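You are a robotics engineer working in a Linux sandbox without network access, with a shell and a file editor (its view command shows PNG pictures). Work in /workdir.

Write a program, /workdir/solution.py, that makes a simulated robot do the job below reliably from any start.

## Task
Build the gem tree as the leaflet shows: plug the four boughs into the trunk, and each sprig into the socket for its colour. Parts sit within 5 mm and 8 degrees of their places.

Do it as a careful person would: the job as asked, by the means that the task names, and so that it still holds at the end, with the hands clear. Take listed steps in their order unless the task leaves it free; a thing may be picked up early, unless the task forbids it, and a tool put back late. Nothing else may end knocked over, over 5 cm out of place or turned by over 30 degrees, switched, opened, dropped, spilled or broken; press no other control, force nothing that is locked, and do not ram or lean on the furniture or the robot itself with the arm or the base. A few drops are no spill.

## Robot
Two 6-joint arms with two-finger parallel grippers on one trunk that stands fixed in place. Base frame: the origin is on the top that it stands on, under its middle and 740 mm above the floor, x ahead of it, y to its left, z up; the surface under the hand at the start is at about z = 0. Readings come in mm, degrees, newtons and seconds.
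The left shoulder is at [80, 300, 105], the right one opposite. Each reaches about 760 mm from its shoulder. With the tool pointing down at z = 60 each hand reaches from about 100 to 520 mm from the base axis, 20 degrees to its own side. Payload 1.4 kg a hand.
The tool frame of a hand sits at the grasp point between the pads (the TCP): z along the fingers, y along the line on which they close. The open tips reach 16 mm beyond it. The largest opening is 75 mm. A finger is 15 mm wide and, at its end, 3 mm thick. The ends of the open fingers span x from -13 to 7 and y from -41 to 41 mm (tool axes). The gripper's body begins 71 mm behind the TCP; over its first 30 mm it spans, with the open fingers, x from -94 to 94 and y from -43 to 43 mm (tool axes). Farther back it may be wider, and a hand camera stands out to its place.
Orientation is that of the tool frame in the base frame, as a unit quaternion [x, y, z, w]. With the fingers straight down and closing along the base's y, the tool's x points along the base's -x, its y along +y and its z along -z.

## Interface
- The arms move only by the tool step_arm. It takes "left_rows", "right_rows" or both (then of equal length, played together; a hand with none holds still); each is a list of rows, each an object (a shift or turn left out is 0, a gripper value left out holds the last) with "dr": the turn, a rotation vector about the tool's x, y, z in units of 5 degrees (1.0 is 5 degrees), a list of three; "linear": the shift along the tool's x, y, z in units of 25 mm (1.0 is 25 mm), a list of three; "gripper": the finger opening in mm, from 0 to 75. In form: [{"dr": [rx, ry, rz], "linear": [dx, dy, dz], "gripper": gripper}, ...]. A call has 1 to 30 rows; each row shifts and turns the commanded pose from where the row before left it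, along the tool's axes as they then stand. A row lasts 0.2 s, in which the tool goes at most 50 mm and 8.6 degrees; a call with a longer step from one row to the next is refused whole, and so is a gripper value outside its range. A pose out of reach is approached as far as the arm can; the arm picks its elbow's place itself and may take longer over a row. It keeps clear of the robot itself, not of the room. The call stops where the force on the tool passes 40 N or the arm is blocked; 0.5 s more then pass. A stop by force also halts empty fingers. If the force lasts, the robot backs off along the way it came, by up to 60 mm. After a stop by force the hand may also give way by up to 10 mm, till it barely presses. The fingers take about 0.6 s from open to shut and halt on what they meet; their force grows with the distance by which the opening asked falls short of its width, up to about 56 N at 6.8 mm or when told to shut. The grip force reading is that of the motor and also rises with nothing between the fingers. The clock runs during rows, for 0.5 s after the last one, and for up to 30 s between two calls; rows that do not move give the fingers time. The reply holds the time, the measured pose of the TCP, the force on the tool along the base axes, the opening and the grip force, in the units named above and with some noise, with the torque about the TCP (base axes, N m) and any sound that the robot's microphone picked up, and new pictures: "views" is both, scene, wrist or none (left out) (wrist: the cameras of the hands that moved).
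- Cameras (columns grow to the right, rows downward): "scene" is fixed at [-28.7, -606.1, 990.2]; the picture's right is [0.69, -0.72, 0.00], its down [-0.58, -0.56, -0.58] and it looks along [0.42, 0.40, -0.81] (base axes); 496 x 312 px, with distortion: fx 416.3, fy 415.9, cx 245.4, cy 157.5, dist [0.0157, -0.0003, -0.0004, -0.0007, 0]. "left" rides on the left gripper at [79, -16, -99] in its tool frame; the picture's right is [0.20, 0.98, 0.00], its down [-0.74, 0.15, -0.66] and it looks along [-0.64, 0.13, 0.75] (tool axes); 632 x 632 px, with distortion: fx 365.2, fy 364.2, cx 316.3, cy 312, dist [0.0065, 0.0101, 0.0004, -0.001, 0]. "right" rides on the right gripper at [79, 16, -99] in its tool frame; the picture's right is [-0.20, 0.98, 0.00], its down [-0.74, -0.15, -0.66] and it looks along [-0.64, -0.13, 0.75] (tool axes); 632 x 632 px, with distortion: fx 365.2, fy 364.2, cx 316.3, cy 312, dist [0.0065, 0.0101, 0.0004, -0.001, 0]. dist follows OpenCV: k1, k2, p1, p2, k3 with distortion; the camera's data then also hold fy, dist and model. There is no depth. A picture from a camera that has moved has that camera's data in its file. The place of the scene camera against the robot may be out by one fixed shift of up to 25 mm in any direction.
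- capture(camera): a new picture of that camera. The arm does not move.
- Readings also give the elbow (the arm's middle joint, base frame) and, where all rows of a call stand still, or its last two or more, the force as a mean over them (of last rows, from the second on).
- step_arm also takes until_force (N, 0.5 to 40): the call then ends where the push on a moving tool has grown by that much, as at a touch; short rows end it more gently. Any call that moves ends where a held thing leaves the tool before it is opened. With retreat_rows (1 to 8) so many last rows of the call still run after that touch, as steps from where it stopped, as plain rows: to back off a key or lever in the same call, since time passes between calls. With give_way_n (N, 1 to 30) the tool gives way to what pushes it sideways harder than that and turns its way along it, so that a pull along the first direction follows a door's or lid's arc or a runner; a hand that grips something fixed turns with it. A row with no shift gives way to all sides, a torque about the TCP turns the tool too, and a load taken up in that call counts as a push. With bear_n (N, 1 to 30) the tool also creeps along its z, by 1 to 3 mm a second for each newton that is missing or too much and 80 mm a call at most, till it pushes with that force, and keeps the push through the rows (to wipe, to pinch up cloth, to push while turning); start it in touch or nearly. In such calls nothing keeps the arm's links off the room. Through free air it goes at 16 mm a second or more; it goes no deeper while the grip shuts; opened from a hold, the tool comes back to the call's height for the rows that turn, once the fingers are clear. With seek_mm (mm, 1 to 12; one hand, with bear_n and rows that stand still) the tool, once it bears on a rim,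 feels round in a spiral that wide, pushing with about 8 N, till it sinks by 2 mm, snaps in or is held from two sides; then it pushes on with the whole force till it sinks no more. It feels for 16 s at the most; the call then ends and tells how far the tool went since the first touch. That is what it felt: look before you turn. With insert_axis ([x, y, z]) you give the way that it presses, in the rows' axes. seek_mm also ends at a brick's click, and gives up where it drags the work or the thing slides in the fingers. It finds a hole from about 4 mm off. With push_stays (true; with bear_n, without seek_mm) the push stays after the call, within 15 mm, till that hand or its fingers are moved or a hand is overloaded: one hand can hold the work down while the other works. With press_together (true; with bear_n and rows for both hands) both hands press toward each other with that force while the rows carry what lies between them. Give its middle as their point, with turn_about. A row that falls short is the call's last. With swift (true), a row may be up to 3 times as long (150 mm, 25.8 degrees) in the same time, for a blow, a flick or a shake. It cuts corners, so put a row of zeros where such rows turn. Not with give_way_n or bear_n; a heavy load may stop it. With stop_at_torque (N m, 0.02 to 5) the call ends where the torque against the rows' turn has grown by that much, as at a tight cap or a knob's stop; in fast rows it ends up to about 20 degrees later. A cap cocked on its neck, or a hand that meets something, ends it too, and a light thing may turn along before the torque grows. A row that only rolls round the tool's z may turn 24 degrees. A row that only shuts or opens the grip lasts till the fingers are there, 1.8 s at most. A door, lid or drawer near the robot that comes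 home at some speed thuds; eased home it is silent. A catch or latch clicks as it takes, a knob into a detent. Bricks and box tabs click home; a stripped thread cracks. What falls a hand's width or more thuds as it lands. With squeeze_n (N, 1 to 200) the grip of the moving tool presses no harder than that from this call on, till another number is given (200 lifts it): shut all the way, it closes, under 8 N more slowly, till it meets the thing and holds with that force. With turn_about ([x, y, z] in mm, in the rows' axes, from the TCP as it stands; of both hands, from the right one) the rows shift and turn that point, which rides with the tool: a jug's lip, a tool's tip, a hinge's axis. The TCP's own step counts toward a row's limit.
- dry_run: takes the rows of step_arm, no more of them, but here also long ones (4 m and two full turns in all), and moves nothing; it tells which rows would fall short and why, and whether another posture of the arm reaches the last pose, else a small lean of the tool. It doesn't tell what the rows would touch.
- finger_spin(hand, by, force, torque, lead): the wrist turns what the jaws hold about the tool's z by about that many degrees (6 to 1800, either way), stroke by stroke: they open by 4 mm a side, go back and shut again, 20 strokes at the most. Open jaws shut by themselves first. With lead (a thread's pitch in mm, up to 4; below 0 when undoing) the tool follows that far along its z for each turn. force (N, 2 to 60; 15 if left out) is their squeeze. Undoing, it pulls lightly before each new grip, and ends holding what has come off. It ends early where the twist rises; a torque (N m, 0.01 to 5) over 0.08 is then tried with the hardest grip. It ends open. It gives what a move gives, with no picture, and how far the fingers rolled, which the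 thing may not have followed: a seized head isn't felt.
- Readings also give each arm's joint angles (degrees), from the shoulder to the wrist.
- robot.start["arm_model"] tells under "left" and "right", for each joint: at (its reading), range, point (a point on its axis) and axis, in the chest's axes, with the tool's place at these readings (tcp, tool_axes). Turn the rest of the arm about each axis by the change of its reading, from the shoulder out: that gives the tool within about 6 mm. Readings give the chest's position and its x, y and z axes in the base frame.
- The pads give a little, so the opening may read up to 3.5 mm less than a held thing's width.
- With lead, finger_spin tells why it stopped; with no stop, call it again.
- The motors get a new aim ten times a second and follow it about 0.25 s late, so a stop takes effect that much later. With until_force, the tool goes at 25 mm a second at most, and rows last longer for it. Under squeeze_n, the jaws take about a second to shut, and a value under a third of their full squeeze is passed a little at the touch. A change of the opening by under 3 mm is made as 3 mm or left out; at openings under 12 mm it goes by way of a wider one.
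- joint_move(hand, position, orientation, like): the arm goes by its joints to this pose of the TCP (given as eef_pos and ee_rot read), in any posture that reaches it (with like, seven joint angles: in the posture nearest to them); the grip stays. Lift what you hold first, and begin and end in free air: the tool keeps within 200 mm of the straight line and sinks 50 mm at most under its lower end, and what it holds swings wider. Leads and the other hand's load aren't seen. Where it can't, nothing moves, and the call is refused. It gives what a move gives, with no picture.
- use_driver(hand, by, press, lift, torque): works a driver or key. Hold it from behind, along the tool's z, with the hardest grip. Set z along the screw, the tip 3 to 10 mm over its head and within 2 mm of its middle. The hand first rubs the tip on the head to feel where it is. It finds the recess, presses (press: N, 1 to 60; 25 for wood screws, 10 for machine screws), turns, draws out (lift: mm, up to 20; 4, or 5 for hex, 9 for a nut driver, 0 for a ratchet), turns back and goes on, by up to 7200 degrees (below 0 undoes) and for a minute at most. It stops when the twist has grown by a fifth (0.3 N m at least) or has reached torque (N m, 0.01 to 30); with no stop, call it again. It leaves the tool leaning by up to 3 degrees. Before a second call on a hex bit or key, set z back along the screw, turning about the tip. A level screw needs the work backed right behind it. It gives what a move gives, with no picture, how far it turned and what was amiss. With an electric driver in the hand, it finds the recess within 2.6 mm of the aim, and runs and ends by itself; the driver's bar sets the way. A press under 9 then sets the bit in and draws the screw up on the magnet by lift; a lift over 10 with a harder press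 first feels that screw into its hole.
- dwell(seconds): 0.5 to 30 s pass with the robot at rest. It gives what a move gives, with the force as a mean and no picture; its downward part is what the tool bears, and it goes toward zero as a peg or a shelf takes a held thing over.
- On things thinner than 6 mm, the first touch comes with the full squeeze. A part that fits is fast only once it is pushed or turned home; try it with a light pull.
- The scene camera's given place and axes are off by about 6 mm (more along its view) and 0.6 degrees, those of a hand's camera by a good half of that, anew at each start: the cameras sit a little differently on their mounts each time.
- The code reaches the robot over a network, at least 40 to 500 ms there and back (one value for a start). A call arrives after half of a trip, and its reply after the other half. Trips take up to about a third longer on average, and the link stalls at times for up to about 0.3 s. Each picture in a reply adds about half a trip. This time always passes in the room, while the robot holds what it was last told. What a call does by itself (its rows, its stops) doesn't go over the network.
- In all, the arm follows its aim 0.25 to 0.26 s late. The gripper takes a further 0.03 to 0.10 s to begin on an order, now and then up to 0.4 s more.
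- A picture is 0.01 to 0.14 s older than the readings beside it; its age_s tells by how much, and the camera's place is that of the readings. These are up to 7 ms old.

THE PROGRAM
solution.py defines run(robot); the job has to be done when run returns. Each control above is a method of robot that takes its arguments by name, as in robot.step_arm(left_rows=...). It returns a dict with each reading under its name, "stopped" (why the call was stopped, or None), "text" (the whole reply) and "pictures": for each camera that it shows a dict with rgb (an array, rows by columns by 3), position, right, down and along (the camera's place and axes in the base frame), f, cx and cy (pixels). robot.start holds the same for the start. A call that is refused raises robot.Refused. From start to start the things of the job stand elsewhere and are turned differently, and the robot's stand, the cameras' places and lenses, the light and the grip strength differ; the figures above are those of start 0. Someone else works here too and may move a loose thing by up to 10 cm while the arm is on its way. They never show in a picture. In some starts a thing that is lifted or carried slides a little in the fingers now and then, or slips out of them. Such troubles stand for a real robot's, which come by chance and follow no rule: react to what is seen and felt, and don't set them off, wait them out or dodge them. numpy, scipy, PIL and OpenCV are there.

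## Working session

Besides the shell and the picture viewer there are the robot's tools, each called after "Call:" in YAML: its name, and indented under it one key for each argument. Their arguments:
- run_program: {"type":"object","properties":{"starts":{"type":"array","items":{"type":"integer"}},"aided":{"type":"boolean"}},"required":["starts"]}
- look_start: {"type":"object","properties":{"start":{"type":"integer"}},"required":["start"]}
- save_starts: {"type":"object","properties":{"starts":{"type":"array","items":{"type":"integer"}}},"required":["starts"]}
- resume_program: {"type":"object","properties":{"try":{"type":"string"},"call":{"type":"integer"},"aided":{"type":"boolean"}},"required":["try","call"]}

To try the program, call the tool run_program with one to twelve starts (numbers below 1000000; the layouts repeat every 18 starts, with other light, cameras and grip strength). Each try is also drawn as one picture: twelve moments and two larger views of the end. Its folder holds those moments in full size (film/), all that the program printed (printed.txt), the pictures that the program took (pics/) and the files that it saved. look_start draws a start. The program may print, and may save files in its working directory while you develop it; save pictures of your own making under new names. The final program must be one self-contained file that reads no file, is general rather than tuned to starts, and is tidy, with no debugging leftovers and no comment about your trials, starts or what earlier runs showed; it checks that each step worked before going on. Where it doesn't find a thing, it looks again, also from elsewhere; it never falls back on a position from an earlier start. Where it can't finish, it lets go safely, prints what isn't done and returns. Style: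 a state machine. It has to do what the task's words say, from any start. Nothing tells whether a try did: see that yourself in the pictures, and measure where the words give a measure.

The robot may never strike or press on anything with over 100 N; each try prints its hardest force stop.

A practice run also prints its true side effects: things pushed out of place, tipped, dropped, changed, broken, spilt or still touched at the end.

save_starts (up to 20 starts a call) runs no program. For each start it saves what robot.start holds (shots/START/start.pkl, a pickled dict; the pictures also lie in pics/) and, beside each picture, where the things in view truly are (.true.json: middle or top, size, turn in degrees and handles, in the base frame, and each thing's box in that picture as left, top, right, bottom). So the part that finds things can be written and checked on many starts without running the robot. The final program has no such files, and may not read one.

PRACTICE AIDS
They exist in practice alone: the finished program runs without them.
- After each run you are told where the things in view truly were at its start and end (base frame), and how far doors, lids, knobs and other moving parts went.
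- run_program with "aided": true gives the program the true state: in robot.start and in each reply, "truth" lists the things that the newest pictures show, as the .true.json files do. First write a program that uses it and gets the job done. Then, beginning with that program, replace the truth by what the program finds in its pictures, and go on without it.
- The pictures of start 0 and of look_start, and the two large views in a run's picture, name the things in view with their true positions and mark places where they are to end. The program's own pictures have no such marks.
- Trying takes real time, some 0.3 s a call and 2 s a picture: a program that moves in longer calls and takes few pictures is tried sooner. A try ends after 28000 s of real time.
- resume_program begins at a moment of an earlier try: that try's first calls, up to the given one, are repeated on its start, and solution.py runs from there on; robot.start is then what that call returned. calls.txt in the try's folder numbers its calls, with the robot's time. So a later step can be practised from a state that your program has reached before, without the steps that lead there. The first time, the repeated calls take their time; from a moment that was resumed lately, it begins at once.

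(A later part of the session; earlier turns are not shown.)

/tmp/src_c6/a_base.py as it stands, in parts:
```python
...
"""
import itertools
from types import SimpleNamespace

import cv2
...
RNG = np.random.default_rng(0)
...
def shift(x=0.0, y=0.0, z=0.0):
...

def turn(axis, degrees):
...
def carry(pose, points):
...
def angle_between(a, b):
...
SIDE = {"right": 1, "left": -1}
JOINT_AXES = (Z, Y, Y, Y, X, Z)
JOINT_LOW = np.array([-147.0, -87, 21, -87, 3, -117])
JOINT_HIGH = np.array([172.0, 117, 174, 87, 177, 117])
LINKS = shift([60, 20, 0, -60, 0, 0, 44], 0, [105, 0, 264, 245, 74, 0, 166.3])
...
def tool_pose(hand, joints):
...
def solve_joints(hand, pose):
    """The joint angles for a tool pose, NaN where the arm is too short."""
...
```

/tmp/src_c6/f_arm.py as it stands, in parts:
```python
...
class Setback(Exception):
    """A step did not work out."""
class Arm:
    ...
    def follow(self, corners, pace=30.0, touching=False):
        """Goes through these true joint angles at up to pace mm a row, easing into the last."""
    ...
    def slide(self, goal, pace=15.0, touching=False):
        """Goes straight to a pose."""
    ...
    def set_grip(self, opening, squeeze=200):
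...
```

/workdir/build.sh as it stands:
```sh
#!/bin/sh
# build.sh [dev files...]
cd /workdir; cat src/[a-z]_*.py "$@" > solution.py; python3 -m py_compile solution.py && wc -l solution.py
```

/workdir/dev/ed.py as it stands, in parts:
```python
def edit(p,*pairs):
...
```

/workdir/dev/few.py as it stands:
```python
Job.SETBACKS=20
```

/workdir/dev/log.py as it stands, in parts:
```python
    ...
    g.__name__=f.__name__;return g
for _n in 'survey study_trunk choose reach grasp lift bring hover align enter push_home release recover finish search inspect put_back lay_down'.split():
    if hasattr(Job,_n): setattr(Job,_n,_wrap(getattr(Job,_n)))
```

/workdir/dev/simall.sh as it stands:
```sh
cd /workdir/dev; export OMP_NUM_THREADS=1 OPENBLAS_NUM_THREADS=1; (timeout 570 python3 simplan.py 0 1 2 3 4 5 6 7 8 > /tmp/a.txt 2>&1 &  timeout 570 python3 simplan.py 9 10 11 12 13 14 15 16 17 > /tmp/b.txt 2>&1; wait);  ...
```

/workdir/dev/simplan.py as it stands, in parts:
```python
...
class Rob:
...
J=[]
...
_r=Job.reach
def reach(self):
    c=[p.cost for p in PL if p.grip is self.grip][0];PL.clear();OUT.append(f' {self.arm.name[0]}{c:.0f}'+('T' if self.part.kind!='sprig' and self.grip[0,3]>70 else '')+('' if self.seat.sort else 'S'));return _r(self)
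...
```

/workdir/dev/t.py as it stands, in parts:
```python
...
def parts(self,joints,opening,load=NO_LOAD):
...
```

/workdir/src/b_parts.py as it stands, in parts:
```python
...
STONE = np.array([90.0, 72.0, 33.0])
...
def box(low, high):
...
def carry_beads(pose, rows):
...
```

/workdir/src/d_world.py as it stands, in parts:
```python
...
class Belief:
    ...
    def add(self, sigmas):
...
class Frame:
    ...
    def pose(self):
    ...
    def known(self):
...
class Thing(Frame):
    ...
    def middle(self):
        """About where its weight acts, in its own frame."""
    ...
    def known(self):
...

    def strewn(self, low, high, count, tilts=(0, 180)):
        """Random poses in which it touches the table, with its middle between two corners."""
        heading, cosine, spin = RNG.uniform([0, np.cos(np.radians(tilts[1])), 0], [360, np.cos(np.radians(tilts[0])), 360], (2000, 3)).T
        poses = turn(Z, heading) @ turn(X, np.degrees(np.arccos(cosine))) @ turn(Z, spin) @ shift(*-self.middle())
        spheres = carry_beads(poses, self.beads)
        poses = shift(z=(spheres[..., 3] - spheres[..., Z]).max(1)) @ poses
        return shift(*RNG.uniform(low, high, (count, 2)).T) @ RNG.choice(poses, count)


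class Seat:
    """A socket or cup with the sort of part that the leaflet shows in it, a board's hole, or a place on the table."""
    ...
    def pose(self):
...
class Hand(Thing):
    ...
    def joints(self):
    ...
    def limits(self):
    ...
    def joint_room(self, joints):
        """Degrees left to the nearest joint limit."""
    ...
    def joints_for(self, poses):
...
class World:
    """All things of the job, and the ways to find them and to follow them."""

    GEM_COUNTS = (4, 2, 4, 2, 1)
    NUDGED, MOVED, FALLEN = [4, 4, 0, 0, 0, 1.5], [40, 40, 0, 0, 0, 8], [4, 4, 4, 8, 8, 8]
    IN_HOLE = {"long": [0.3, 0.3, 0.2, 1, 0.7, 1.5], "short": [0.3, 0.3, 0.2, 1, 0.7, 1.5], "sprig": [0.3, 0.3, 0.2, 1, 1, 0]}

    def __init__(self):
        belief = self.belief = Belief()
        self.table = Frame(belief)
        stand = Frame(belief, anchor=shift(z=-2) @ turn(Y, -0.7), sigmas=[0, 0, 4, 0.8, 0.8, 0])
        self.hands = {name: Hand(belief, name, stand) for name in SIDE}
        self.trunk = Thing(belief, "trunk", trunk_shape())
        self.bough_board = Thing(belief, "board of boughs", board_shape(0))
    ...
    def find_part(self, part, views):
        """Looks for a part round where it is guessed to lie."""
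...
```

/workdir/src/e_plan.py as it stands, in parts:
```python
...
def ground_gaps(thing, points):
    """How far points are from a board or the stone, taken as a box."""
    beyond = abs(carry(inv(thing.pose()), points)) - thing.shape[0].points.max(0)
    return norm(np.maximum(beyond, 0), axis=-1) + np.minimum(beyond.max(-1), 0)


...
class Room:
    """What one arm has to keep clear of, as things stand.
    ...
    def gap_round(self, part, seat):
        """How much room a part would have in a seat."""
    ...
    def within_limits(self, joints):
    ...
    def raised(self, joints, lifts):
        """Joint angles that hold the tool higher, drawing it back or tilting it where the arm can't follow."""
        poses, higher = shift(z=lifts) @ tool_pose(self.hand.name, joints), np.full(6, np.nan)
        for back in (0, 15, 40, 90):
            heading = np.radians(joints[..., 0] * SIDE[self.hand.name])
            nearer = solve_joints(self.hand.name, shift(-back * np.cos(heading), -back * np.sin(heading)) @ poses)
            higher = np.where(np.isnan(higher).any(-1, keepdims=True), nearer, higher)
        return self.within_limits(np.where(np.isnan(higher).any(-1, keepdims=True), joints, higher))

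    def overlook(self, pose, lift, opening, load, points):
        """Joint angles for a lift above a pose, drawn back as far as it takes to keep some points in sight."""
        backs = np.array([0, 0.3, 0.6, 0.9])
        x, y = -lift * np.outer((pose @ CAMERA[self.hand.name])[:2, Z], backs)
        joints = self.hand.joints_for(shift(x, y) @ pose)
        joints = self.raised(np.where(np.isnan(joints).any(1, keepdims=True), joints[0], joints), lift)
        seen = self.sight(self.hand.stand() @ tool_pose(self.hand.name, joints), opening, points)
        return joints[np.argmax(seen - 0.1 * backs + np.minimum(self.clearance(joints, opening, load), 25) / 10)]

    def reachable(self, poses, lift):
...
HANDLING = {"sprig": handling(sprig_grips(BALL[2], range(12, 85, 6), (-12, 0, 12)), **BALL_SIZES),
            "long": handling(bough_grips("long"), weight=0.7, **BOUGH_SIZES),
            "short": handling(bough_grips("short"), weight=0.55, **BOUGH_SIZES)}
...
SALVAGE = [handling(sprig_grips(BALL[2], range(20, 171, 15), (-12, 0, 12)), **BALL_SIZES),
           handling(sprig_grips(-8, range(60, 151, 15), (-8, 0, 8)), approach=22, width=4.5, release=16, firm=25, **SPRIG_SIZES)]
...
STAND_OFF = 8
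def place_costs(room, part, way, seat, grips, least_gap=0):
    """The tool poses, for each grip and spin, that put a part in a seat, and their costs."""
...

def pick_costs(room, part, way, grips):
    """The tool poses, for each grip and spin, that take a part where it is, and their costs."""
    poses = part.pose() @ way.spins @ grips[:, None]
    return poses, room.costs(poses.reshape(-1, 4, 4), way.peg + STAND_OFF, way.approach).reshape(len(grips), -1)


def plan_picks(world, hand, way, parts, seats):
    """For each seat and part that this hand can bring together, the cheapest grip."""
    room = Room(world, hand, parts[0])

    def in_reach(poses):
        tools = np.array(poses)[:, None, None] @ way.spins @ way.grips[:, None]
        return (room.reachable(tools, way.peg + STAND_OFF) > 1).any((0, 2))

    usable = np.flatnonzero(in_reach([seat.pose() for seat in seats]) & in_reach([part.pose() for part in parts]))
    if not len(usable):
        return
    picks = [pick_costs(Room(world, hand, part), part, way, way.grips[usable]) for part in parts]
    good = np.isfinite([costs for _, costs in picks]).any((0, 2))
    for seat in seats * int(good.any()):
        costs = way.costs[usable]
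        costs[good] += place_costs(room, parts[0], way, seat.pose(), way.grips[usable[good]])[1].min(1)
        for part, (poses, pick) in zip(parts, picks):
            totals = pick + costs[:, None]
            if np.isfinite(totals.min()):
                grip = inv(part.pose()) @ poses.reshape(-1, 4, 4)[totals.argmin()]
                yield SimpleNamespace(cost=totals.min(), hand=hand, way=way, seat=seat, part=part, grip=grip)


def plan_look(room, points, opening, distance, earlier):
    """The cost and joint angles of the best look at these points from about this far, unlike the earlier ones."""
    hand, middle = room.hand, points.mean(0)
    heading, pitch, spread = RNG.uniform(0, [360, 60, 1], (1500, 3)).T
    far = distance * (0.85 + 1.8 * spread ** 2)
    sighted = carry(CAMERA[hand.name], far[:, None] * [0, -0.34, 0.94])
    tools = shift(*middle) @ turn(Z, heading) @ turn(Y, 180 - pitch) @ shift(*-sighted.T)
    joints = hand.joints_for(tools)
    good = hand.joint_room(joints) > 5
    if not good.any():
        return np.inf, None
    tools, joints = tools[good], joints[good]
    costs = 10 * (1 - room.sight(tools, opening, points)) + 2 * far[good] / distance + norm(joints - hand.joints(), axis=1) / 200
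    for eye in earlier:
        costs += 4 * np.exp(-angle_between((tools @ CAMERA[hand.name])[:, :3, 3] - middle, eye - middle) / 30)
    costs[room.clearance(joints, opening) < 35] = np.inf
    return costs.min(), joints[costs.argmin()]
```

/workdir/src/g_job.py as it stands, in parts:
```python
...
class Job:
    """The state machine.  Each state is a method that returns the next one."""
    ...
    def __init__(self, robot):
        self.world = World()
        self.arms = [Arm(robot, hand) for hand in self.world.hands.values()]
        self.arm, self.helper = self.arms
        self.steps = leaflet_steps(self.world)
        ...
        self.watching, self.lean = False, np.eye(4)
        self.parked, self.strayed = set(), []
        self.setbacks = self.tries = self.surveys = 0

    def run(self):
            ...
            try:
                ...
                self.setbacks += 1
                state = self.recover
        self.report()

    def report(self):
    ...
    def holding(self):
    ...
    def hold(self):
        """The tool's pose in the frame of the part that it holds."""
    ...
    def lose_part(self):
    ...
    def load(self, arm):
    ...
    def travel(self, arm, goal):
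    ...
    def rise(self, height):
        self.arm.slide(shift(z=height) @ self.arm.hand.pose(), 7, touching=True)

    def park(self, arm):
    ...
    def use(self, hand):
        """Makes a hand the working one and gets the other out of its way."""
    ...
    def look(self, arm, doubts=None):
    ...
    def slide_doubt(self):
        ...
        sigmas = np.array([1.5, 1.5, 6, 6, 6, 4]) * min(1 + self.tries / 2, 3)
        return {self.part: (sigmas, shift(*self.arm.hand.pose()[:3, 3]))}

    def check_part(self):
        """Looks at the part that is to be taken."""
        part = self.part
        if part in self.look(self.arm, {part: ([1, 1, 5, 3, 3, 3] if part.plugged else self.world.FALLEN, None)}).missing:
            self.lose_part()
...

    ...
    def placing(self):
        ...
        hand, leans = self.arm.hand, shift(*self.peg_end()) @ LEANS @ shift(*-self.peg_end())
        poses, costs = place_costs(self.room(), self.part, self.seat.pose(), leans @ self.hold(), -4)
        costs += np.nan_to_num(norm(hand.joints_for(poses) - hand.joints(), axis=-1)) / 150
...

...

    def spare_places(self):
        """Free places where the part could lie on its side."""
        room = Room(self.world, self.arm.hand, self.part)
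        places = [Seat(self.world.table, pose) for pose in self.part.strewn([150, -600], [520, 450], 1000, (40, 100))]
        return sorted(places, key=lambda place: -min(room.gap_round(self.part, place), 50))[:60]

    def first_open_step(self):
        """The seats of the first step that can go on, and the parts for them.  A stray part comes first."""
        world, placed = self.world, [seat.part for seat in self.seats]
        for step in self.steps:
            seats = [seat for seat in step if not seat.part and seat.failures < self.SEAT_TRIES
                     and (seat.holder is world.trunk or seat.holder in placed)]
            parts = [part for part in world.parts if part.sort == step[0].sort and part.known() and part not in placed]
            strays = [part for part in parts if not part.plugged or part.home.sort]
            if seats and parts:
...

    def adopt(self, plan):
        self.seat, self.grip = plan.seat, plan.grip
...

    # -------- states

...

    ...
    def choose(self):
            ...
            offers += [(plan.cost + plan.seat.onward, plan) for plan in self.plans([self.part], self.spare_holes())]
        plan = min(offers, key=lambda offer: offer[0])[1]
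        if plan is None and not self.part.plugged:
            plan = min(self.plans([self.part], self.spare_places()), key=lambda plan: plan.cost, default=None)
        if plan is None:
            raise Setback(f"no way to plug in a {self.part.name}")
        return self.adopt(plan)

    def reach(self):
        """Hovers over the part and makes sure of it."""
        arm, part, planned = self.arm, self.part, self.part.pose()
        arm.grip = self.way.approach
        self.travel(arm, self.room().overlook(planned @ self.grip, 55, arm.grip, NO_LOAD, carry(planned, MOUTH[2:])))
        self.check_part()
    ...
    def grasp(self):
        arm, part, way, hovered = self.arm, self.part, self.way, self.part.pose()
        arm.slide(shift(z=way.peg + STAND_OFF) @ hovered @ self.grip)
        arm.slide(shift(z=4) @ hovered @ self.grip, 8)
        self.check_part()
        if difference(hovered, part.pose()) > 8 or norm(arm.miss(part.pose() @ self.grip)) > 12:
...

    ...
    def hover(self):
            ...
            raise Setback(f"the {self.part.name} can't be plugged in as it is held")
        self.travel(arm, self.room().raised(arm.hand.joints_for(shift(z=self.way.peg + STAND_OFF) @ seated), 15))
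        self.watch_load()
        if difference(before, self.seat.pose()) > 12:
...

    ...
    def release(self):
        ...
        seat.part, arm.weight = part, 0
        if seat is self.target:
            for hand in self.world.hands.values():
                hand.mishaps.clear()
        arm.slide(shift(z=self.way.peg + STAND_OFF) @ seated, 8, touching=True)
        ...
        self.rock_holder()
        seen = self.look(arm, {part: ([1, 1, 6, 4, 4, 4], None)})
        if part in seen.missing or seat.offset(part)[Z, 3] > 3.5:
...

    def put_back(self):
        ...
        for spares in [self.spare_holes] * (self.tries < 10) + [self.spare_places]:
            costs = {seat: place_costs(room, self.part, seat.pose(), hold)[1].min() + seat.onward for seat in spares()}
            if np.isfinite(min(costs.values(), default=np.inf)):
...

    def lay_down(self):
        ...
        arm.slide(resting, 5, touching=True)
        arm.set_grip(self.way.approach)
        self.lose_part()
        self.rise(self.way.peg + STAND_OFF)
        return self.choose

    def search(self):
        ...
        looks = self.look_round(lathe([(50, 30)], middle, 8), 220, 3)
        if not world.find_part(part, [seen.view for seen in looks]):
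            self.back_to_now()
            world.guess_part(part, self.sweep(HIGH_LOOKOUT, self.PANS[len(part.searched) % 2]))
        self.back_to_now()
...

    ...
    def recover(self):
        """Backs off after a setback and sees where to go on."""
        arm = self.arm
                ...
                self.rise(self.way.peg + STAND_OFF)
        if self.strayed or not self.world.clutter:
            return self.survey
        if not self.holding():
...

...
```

```bash
cd /workdir/dev; export OMP_NUM_THREADS=1 OPENBLAS_NUM_THREADS=1; cat > /tmp/e9.py <<'EOF'
import sys;sys.path.insert(0,'/workdir/dev')
from ed import edit
edit('src/a_base.py',("import itertools\n","import itertools\nfrom contextlib import suppress\n"))
edit('src/e_plan.py',
(('    """How far points are from a board or the stone, taken as a box."""','    return norm(np.maximum(beyond, 0)'),
'''    """How far points are from a board, or from the oval stone under the trunk."""
    local = abs(carry(inv(thing.pose()), points))
    beyond = local - thing.shape[0].points.max(0)
    if thing.name == "trunk":
        beyond[..., :2] = local[..., :2] * (1 - 1 / (norm(local[..., :2] / STONE[:2], axis=-1, keepdims=True) + 1e-6))
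'''),
(("        poses, higher = shift(z=lifts) @ tool_pose","    def overlook("),
'''        poses, higher = shift(z=lifts) @ tool_pose(self.hand.name, joints), joints
        heading = np.radians(joints[..., 0] * SIDE[self.hand.name])
        for back in (90, 40, 15, 6, 0):
            nearer = solve_joints(self.hand.name, shift(-back * np.cos(heading), -back * np.sin(heading)) @ poses)
            higher = np.where(nearer[..., [ELBOW]] > self.hand.limits()[0, ELBOW] + 1, nearer, higher)
        return self.within_limits(higher)

'''),
("def pick_costs(room, part, way, grips):","def pick_costs(room, part, way, grips, least_gap=0):"),
("    return poses, room.costs(poses.reshape(-1, 4, 4), way.peg + STAND_OFF, way.approach).reshape(len(grips), -1)",
 "    costs = room.costs(poses.reshape(-1, 4, 4), way.peg + STAND_OFF, way.approach, least_gap)\n    return poses, costs.reshape(len(grips), -1)"),
(("def plan_picks(","def plan_look("),'''def cheapest_pick(hand, part, way, seat, poses, costs):
    grip = inv(part.pose()) @ poses.reshape(-1, 4, 4)[costs.argmin()]
    return SimpleNamespace(cost=costs.min(), hand=hand, part=part, way=way, seat=seat, grip=grip)


def plan_picks(world, hand, parts, seats):
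    """For each seat and part that this hand can bring together, the cheapest grip."""
    way, room = HANDLING[parts[0].kind], Room(world, hand, parts[0])

    def in_reach(poses):
        tools = np.array(poses)[:, None, None] @ way.spins @ way.grips[:, None]
        return (room.reachable(tools, way.peg + STAND_OFF) > 1).any((0, 2))

    usable = np.flatnonzero(in_reach([seat.pose() for seat in seats]) & in_reach([part.pose() for part in parts]))
    if not len(usable):
        return
    grips = way.grips[usable]
    picks = [pick_costs(Room(world, hand, part), part, way, grips) for part in parts]
    for seat in seats:
        costs = way.costs[usable] + place_costs(room, parts[0], way, seat.pose(), grips)[1].min(1)
        for part, (poses, pick) in zip(parts, picks):
            yield cheapest_pick(hand, part, way, seat, poses, pick + costs[:, None])


def plan_salvage(world, hand, part, seat):
    """Grips on a fallen part, whether or not they serve to put it in its seat."""
    for way in SALVAGE if part.kind == "sprig" else [HANDLING[part.kind]]:
        poses, costs = pick_costs(Room(world, hand, part), part, way, way.grips, -4)
        yield cheapest_pick(hand, part, way, seat, poses, costs + way.costs[:, None] / 2)


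'''))
edit('src/a_base.py',("JOINT_AXES = (Z, Y, Y, Y, X, Z)\n","JOINT_AXES = (Z, Y, Y, Y, X, Z)\nELBOW = 2\n"))
edit('src/g_job.py',
("self.parked, self.strayed = set(), []","self.parked, self.stuck, self.strayed = set(), set(), []"),
("""                state = self.recover
        self.report()
""","""                state = self.resume if state == self.recover else self.recover
        if self.holding():
            with suppress(Setback):
                self.let_go()
        self.report()
"""),
("        self.arm.slide(shift(z=height) @ self.arm.hand.pose(), 7, touching=True)\n",
"""        self.arm.follow(self.room().raised(self.arm.hand.joints(), np.linspace(0, height, 5)[1:]), 7, touching=True)

    def let_go(self):
        self.arm.set_grip(self.way.approach)
        self.lose_part()
        self.rise(self.way.peg + STAND_OFF)
"""),
("""        return {self.part: (sigmas, shift(*self.arm.hand.pose()[:3, 3]))}""","""        return {self.part: [(sigmas, shift(*self.arm.hand.pose()[:3, 3]))]}"""),
("""        part = self.part
        if part in self.look(self.arm, {part: ([1, 1, 5, 3, 3, 3] if part.plugged else self.world.FALLEN, None)}).missing:""",
"""        part = self.part
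        if part in self.look(self.arm, {part: [(World.RISEN if part.plugged else World.FALLEN,)]}).missing:"""),
("seen = self.look(arm, {part: ([1, 1, 6, 4, 4, 4], None)})","seen = self.look(arm, {part: [(World.RISEN,)]})"),
("place_costs(self.room(), self.part, self.seat.pose(), leans @ self.hold(), -4)","place_costs(self.room(), self.part, self.way, self.seat.pose(), leans @ self.hold(), -4)"),
("place_costs(room, self.part, seat.pose(), hold)[1].min() + seat.onward for seat in spares()}","place_costs(room, self.part, self.way, seat.pose(), hold)[1].min() + seat.onward for seat in spares()}"),
(("    def spare_places(self):","    def first_open_step("),'''    def spare_places(self):
        """Free places on the table; from those where the part lies on its side it is best taken on."""
        room = Room(self.world, self.arm.hand, self.part)
        places = [Seat(self.world.table, shift(z=2) @ pose) for pose in self.part.strewn([150, -600], [500, 450], 3000)]
        places = sorted(places, key=lambda place: -min(room.gap_round(self.part, place), 60))[:600]
        for place in places:
            place.onward = ((angle_between(place.pose()[:3, Z], [0, 0, 1]) - 65) / 10) ** 2
        return places

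'''),
("part.known() and part not in placed]","part.known()\n                     and part not in placed and part not in self.stuck]"),
(("    def adopt(self, plan):","    # -------- states"),""),
(("        plan = min(offers, key=lambda offer: offer[0])[1]","    def reach(self):"),'''        plan = min(offers, key=lambda offer: offer[0])[1]
        if plan is None and not self.part.plugged:
            plan = min((plan for arm in self.arms for plan in plan_salvage(world, arm.hand, self.part, self.target)),
                       key=lambda plan: plan.cost)
        if plan is None or np.isinf(plan.cost):
            self.stuck.add(self.part)
            raise Setback(f"no way to plug in a {self.part.name} for now")
        self.seat, self.way, self.grip = plan.seat, plan.way, plan.grip
        self.use(plan.hand)
        return self.reach

'''),
("        self.travel(arm, self.room().raised(arm.hand.joints_for(shift(z=self.way.peg + STAND_OFF) @ seated), 15))\n",
"""        joints = arm.hand.joints_for(shift(z=self.way.peg + STAND_OFF + np.arange(15, -1, -3)) @ seated)
        self.travel(arm, joints[np.argmax(arm.hand.joint_room(joints) > 0.5)])
"""),
("""        if seat is self.target:
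""","""        if seat is self.target:
            self.stuck.clear()
"""),
("""        arm.set_grip(self.way.approach)
        self.lose_part()
        self.rise(self.way.peg + STAND_OFF)
        return self.choose
""","""        self.let_go()
        return self.choose
"""),
("        if not world.find_part(part, [seen.view for seen in looks]):\n","        world.find_part(part, [seen.view for seen in looks])\n        if not part.known():\n"),
('''"""Backs off after a setback and sees where to go on."""''','''"""Backs off after a setback."""'''),
("""        if self.strayed or not self.world.clutter:
""",'''        return self.resume

    def resume(self):
        """Sees where to go on after a setback."""
        if self.strayed or not self.world.clutter:
'''),
)
edit('src/d_world.py',
("    NUDGED, MOVED, FALLEN = [4, 4, 0, 0, 0, 1.5], [40, 40, 0, 0, 0, 8], [4, 4, 4, 8, 8, 8]\n",
"    NUDGED, MOVED = [4, 4, 0, 0, 0, 1.5], [40, 40, 0, 0, 0, 8]\n    RISEN, FALLEN = [1, 1, 6, 4, 4, 4], [4, 4, 4, 8, 8, 8]\n"),
(("    def strewn(self,","        spheres = carry_beads(poses, self.beads)"),'''    def strewn(self, low, high, count):
        """Random poses in which it touches the table, with its middle between two corners."""
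        heading, cosine, spin = RNG.uniform([0, -1, 0], [360, 1, 360], (2000, 3)).T
        poses = turn(Z, heading) @ turn(X, np.degrees(np.arccos(cosine))) @ turn(Z, spin) @ shift(*-self.middle())
'''))
EOF
python3 /tmp/e9.py; cd ..; ./build.sh; cd dev; sed -i "s/finish search inspect/resume finish search inspect/" log.py; cat > q.py <<'EOF'
from simplan import *
import lib
for r in (5,10,0,7):
    W,p=pickle.load(open(f'/tmp/stray{r}.pkl','rb'));j=Job(Rob());J.append(j);j.world=W;t0=time.time()
    for a in j.arms: a.hand=W.hands[a.name]
    pl=min((x for h in W.hands.values() for x in plan_salvage(W,h,p,None)),key=lambda x:x.cost);print(r,pl.hand.name,pl.way.width,round(pl.cost,1),'tool tilt',180-angle_between((p.pose()@pl.grip)[:3,2],[0,0,1]))
    if pl.hand is not j.arm.hand: j.arm,j.helper=j.helper,j.arm
    j.part,j.way=p,pl.way;room=Room(W,pl.hand,p);c={s:place_costs(room,p,pl.way,s.pose(),pl.grip[None])[1].min()+s.onward for s in j.spare_places()};s=min(c,key=c.get)
    print('   ',round(c[s],1),s.pose()[:3,3],angle_between(s.pose()[:3,2],[0,0,1]),np.isfinite(list(c.values())).sum(),round(time.time()-t0))
EOF
python3 q.py
```

```text
2059 solution.py
5 right 40 23.4 tool tilt 41.46684581518184
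    3.4 [ 196.5  -416.39   12.82] 57.583220359336046 136 4
10 left 4.5 16.6 tool tilt 29.652504229583826
    38.9 [388.88  77.56  32.57] 108.71213640720563 31 2
0 right 4.5 12.9 tool tilt 45.17559553137028
    24.7 [ 229.39 -127.8    22.18] 88.53275785640236 207 3
7 right 40 17.7 tool tilt 43.99415986546063
    9.1 [158.04 -66.73  11.22] 64.2018782100246 154 3
```

```bash
cd /workdir/dev; grep -v 'slide miss' ../runs/021_start0/log.txt | awk '/DROP short/{c++} c>=1' | grep -E 'DROP|pic|SETB|^reach' | cut -c1-135 | head -48; cd ..; ./build.sh dev/log.py dev/slip1.py
```

```text
  SETBACK DROP short bough [ 604.  -482.9   72.5] pic 59
  SETBACK emulated slip
   pic 60r all 0.90/41
   pic 61r all 0.92/65
   pic 62r all 0.71/57
reach t=341 real=288 right open 19.0 short bough grip [39.2 32.4 39.7] tilt 30 
   pic 63r all 0.05/282 MISSING short bough part 0.03/264 off [-39.8 -17.6 -39.   -0.1  -0.5   0.6]
  SETBACK the short bough isn't there
   pic 64r all 0.75/60
   pic 65r all 0.86/65
   pic 66r all 0.90/60
reach t=362 real=303 right open 25.0 short bough grip [ 39.7 -30.8  39.9] tilt 24 
   pic 67r all 0.92/304 part 0.92/280 off [-33.7  31.  -29.8  -0.1   0.2  -0.3]
   pic 68r all 0.94/410 MOVED short bough 5 part 0.93/347 off [-15.    9.8  -5.2  -2.4   0.1   1.2]
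  SETBACK the fingers aren't at the short bough
reach t=381 real=314 right open 25.0 short bough grip [ 38.4 -29.3  39.9] tilt 24 
   pic 69r all 0.95/222 part 0.95/204 off [-28.9  -3.5 -64.4  -0.7   0.6  -0.5]
   pic 70r all 0.90/464 part 0.94/364 off [-2.4  0.8 -1.3 -0.4  0.1 -0.1]
   pic 71r all 0.92/386 part 0.92/350 holder 0.00/0 tip [-284.7  221.3  -90.1] rot [-19.3  45.3 -82.2] slid [ 0.2  0.3  0.5 -0.2 -0.1 -
  SETBACK DROP short bough [ 584.7 -415.1  148.9] pic 71
  SETBACK emulated slip
   pic 72r all 0.57/57
   pic 73r all 0.87/160
   pic 74r all 0.81/58 MOVED board of boughs 5
reach t=426 real=352 right open 19.0 short bough grip [ 35.8 -30.5  38.6] tilt 60 SPARE
   pic 75r all 0.75/378 part 0.80/295 off [ 11.3 -35.9 -47.9  -0.6  -0.2   0.8]
   pic 76r all 0.73/397 MOVED short bough 6 part 0.78/356 off [ -5.3 -21.6 -10.7   5.4  -0.7  -5.1]
  SETBACK the fingers aren't at the short bough
reach t=451 real=371 right open 25.0 short bough grip [ 35.9 -31.2  39.1] tilt 48 SPARE
   pic 77r all 0.89/244 part 0.89/238 off [ 22.7 -22.  -49.3  -3.5  -0.9   1.7]
   pic 78r all 0.86/334 MOVED short bough 4 part 0.89/306 off [  8.7 -19.5 -13.6   4.4   1.9  -2.4]
  SETBACK the fingers aren't at the short bough
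reach t=469 real=390 right open 25.0 short bough grip [ 36.  -30.1  38.9] tilt 54 SPARE
   pic 79r all 0.72/391 MOVED trunk 4 part 0.72/288 off [ 17.  -33.6 -55.1  -1.7   0.2   1.9]
   pic 80r all 0.76/400 MOVED short bough 14 part 0.76/350 off [  5.7   6.2 -16.4  -4.7  -9.6  -2.8]
  SETBACK the fingers aren't at the short bough
reach t=487 real=408 right open 25.0 short bough grip [ 36.  -31.9  38.9] tilt 54 SPARE
   pic 81r all 0.93/232 part 0.95/195 off [ 25.6  -9.7 -52.9  -0.4   0.1   2.4]
   pic 82r all 0.90/346 MOVED short bough 7 part 0.93/294 off [  4.6  -0.9 -11.4   1.6   0.2  -1.9]
  SETBACK the fingers aren't at the short bough
reach t=505 real=423 right open 25.0 short bough grip [ 36.2 -32.   39.3] tilt 42 SPARE
   pic 83r all 0.97/238 part 0.98/188 off [ 33.2   3.9 -47.3  -0.6  -0.8  -0.4]
   pic 84r all 0.91/307 part 0.94/257 off [ 0.4 -0.9 -3.7 -0.4 -0.4 -0.4]
   pic 85r all 0.88/322 part 0.89/276 holder 0.78/45 tip [187.6  -1.4  29.1] rot [-71.8 -13.2  71.4] slid [-1.   0.4  0.1  0.   0.2  0.
   pic 86r all 0.87/667 part 0.91/276 holder 0.96/142 tip [-28.6 -13.7  29.1] rot [-0.4  0.4  0.2] slid [-1.   0.4  0.1  0.  -0.   0. ]
   pic 87r all 0.89/543 part 0.89/279 holder 0.92/126 tip [ 0.8  0.4 21.8] rot [0.1 0.4 0.1] slid [-0.9  0.4  0.1 -0.   0.1 -0. ] doubt
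   pic 88r all 0.89/528 part 0.89/276 holder 0.95/127 tip [0.3 0.4 2.8] rot [-0.1 -0.1 -0. ] slid [-1.   0.4  0.1 -0.1  0.1  0. ] doubt
   pic 89r all 0.90/514 part 0.90/274 holder 0.93/137 tip [ 3.4 -0.5  0. ] rot [ 0.4 -0.4 -0.4] slid [-1.   0.4  0.2  0.2 -0.3 -0.5] do
2137 solution.py
```

```bash
cd /workdir/dev; python3 - <<'EOF'
from ed import edit
edit('src/g_job.py',
("""        arm.slide(shift(z=way.peg + STAND_OFF) @ hovered @ self.grip)
        arm.slide(shift(z=4) @ hovered @ self.grip, 8)
""","""        back = np.eye(3)[Z] if part.plugged else -(hovered @ self.grip)[:3, Z]
        arm.slide(shift(*back * (way.peg + STAND_OFF)) @ hovered @ self.grip)
        arm.slide(shift(*back * 4) @ hovered @ self.grip, 8)
"""))
EOF
sh simall.sh | cut -c1-120; cd ..; ./build.sh dev/log.py dev/few.py
```

```text
0  r12(3) r7 r6(6) r5 r3 r3 r3 r3 r8 r7 r3 r3 r3 r2 r7 r4 r2 31
1  r7(3) r6 r6 r3 r4 r3 r2 r2 r7 r3 r3 r3 r2 r1 l5 r4(6) r2 31
2  r13 r7 r7(4) r4 l4 r4 r4 l3 l8 r6 l5 r4 l3 l3 r12 l4 l3 36
3  r6 r7S r8 r6(3) r3 l3 r4 r4 l2 l7 r6 l4 r4 l2 l2 r12 l4 l3 37
4  r9T r12TS l5 r6 r3 r5 l4 l4 l2 l8 r6 l4 r4 l2 l3 r13 l4 l3 35
5  r8 r7(6) r9 r4 r3 r2 r2 r2 r6 r4 r2 r2 r3 r2 r4 r3 r1 27
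6  r11 r6(6) r4 r4 r2 r3 r2 r2 r6 r3 r2 r2 r2 r2 r7 r4 r1 22
7  r9 r6 r7(4) r3 l4 r3 l3 l2 l7 r5 l4 l4 r3 l2 r10 l4 l2 35
8  r6 r13TS(16) r4 r5 r3 r5 r4 l3 l2 r9 l4 l4 l3 l3 l2 l9 r6 l2 36
9  r8 r6 r6 r3 l4 r4 l3 r3 r9 l5 l5 r4 r4 r4 r12 r5 r4 32
10  r8(6) r5 r4 r4 r3 r2 r2 r2 r6 r3 r3 r2 r2 r1 r8 r3 r2 24
11  r13 r5 r6 r4 r3 r2 r2 r2 r6 r4 r6 r3 r2 r3 r4 r3 r1 26
12  r5 r6S r8 r7 r4 l5 r5 l3 l2 r7 l5 l4 l4 l2 l2 l14 l4 l2 36
13  r13(3) r7 r6 r5 r4 l3 r2 l3 r7 l4 l7 l4 r2 l2 r7 r5 r3 38
14  r13(4) r6 r6 r3 r4 r3 r3 r2 r7 l6 r3 r4 r3 r3 r7 r3 r2 31
15  r8(4) r6 r6(5) r2 r4 r4 r3 r2 l6 r6 r4 r4 r4 r2 r7 l5 r3 34
16  r7 r6 r5 r3 r4 r3 l3 l3 r8 l4 l4 l4 r3 l2 r6 r5 r3 35
17  r7 r6 r5 r3 r3 r3 r2 r2 r6 r5 r5 r4 r3 r3 r8 r4 r2 34
2115 solution.py
```

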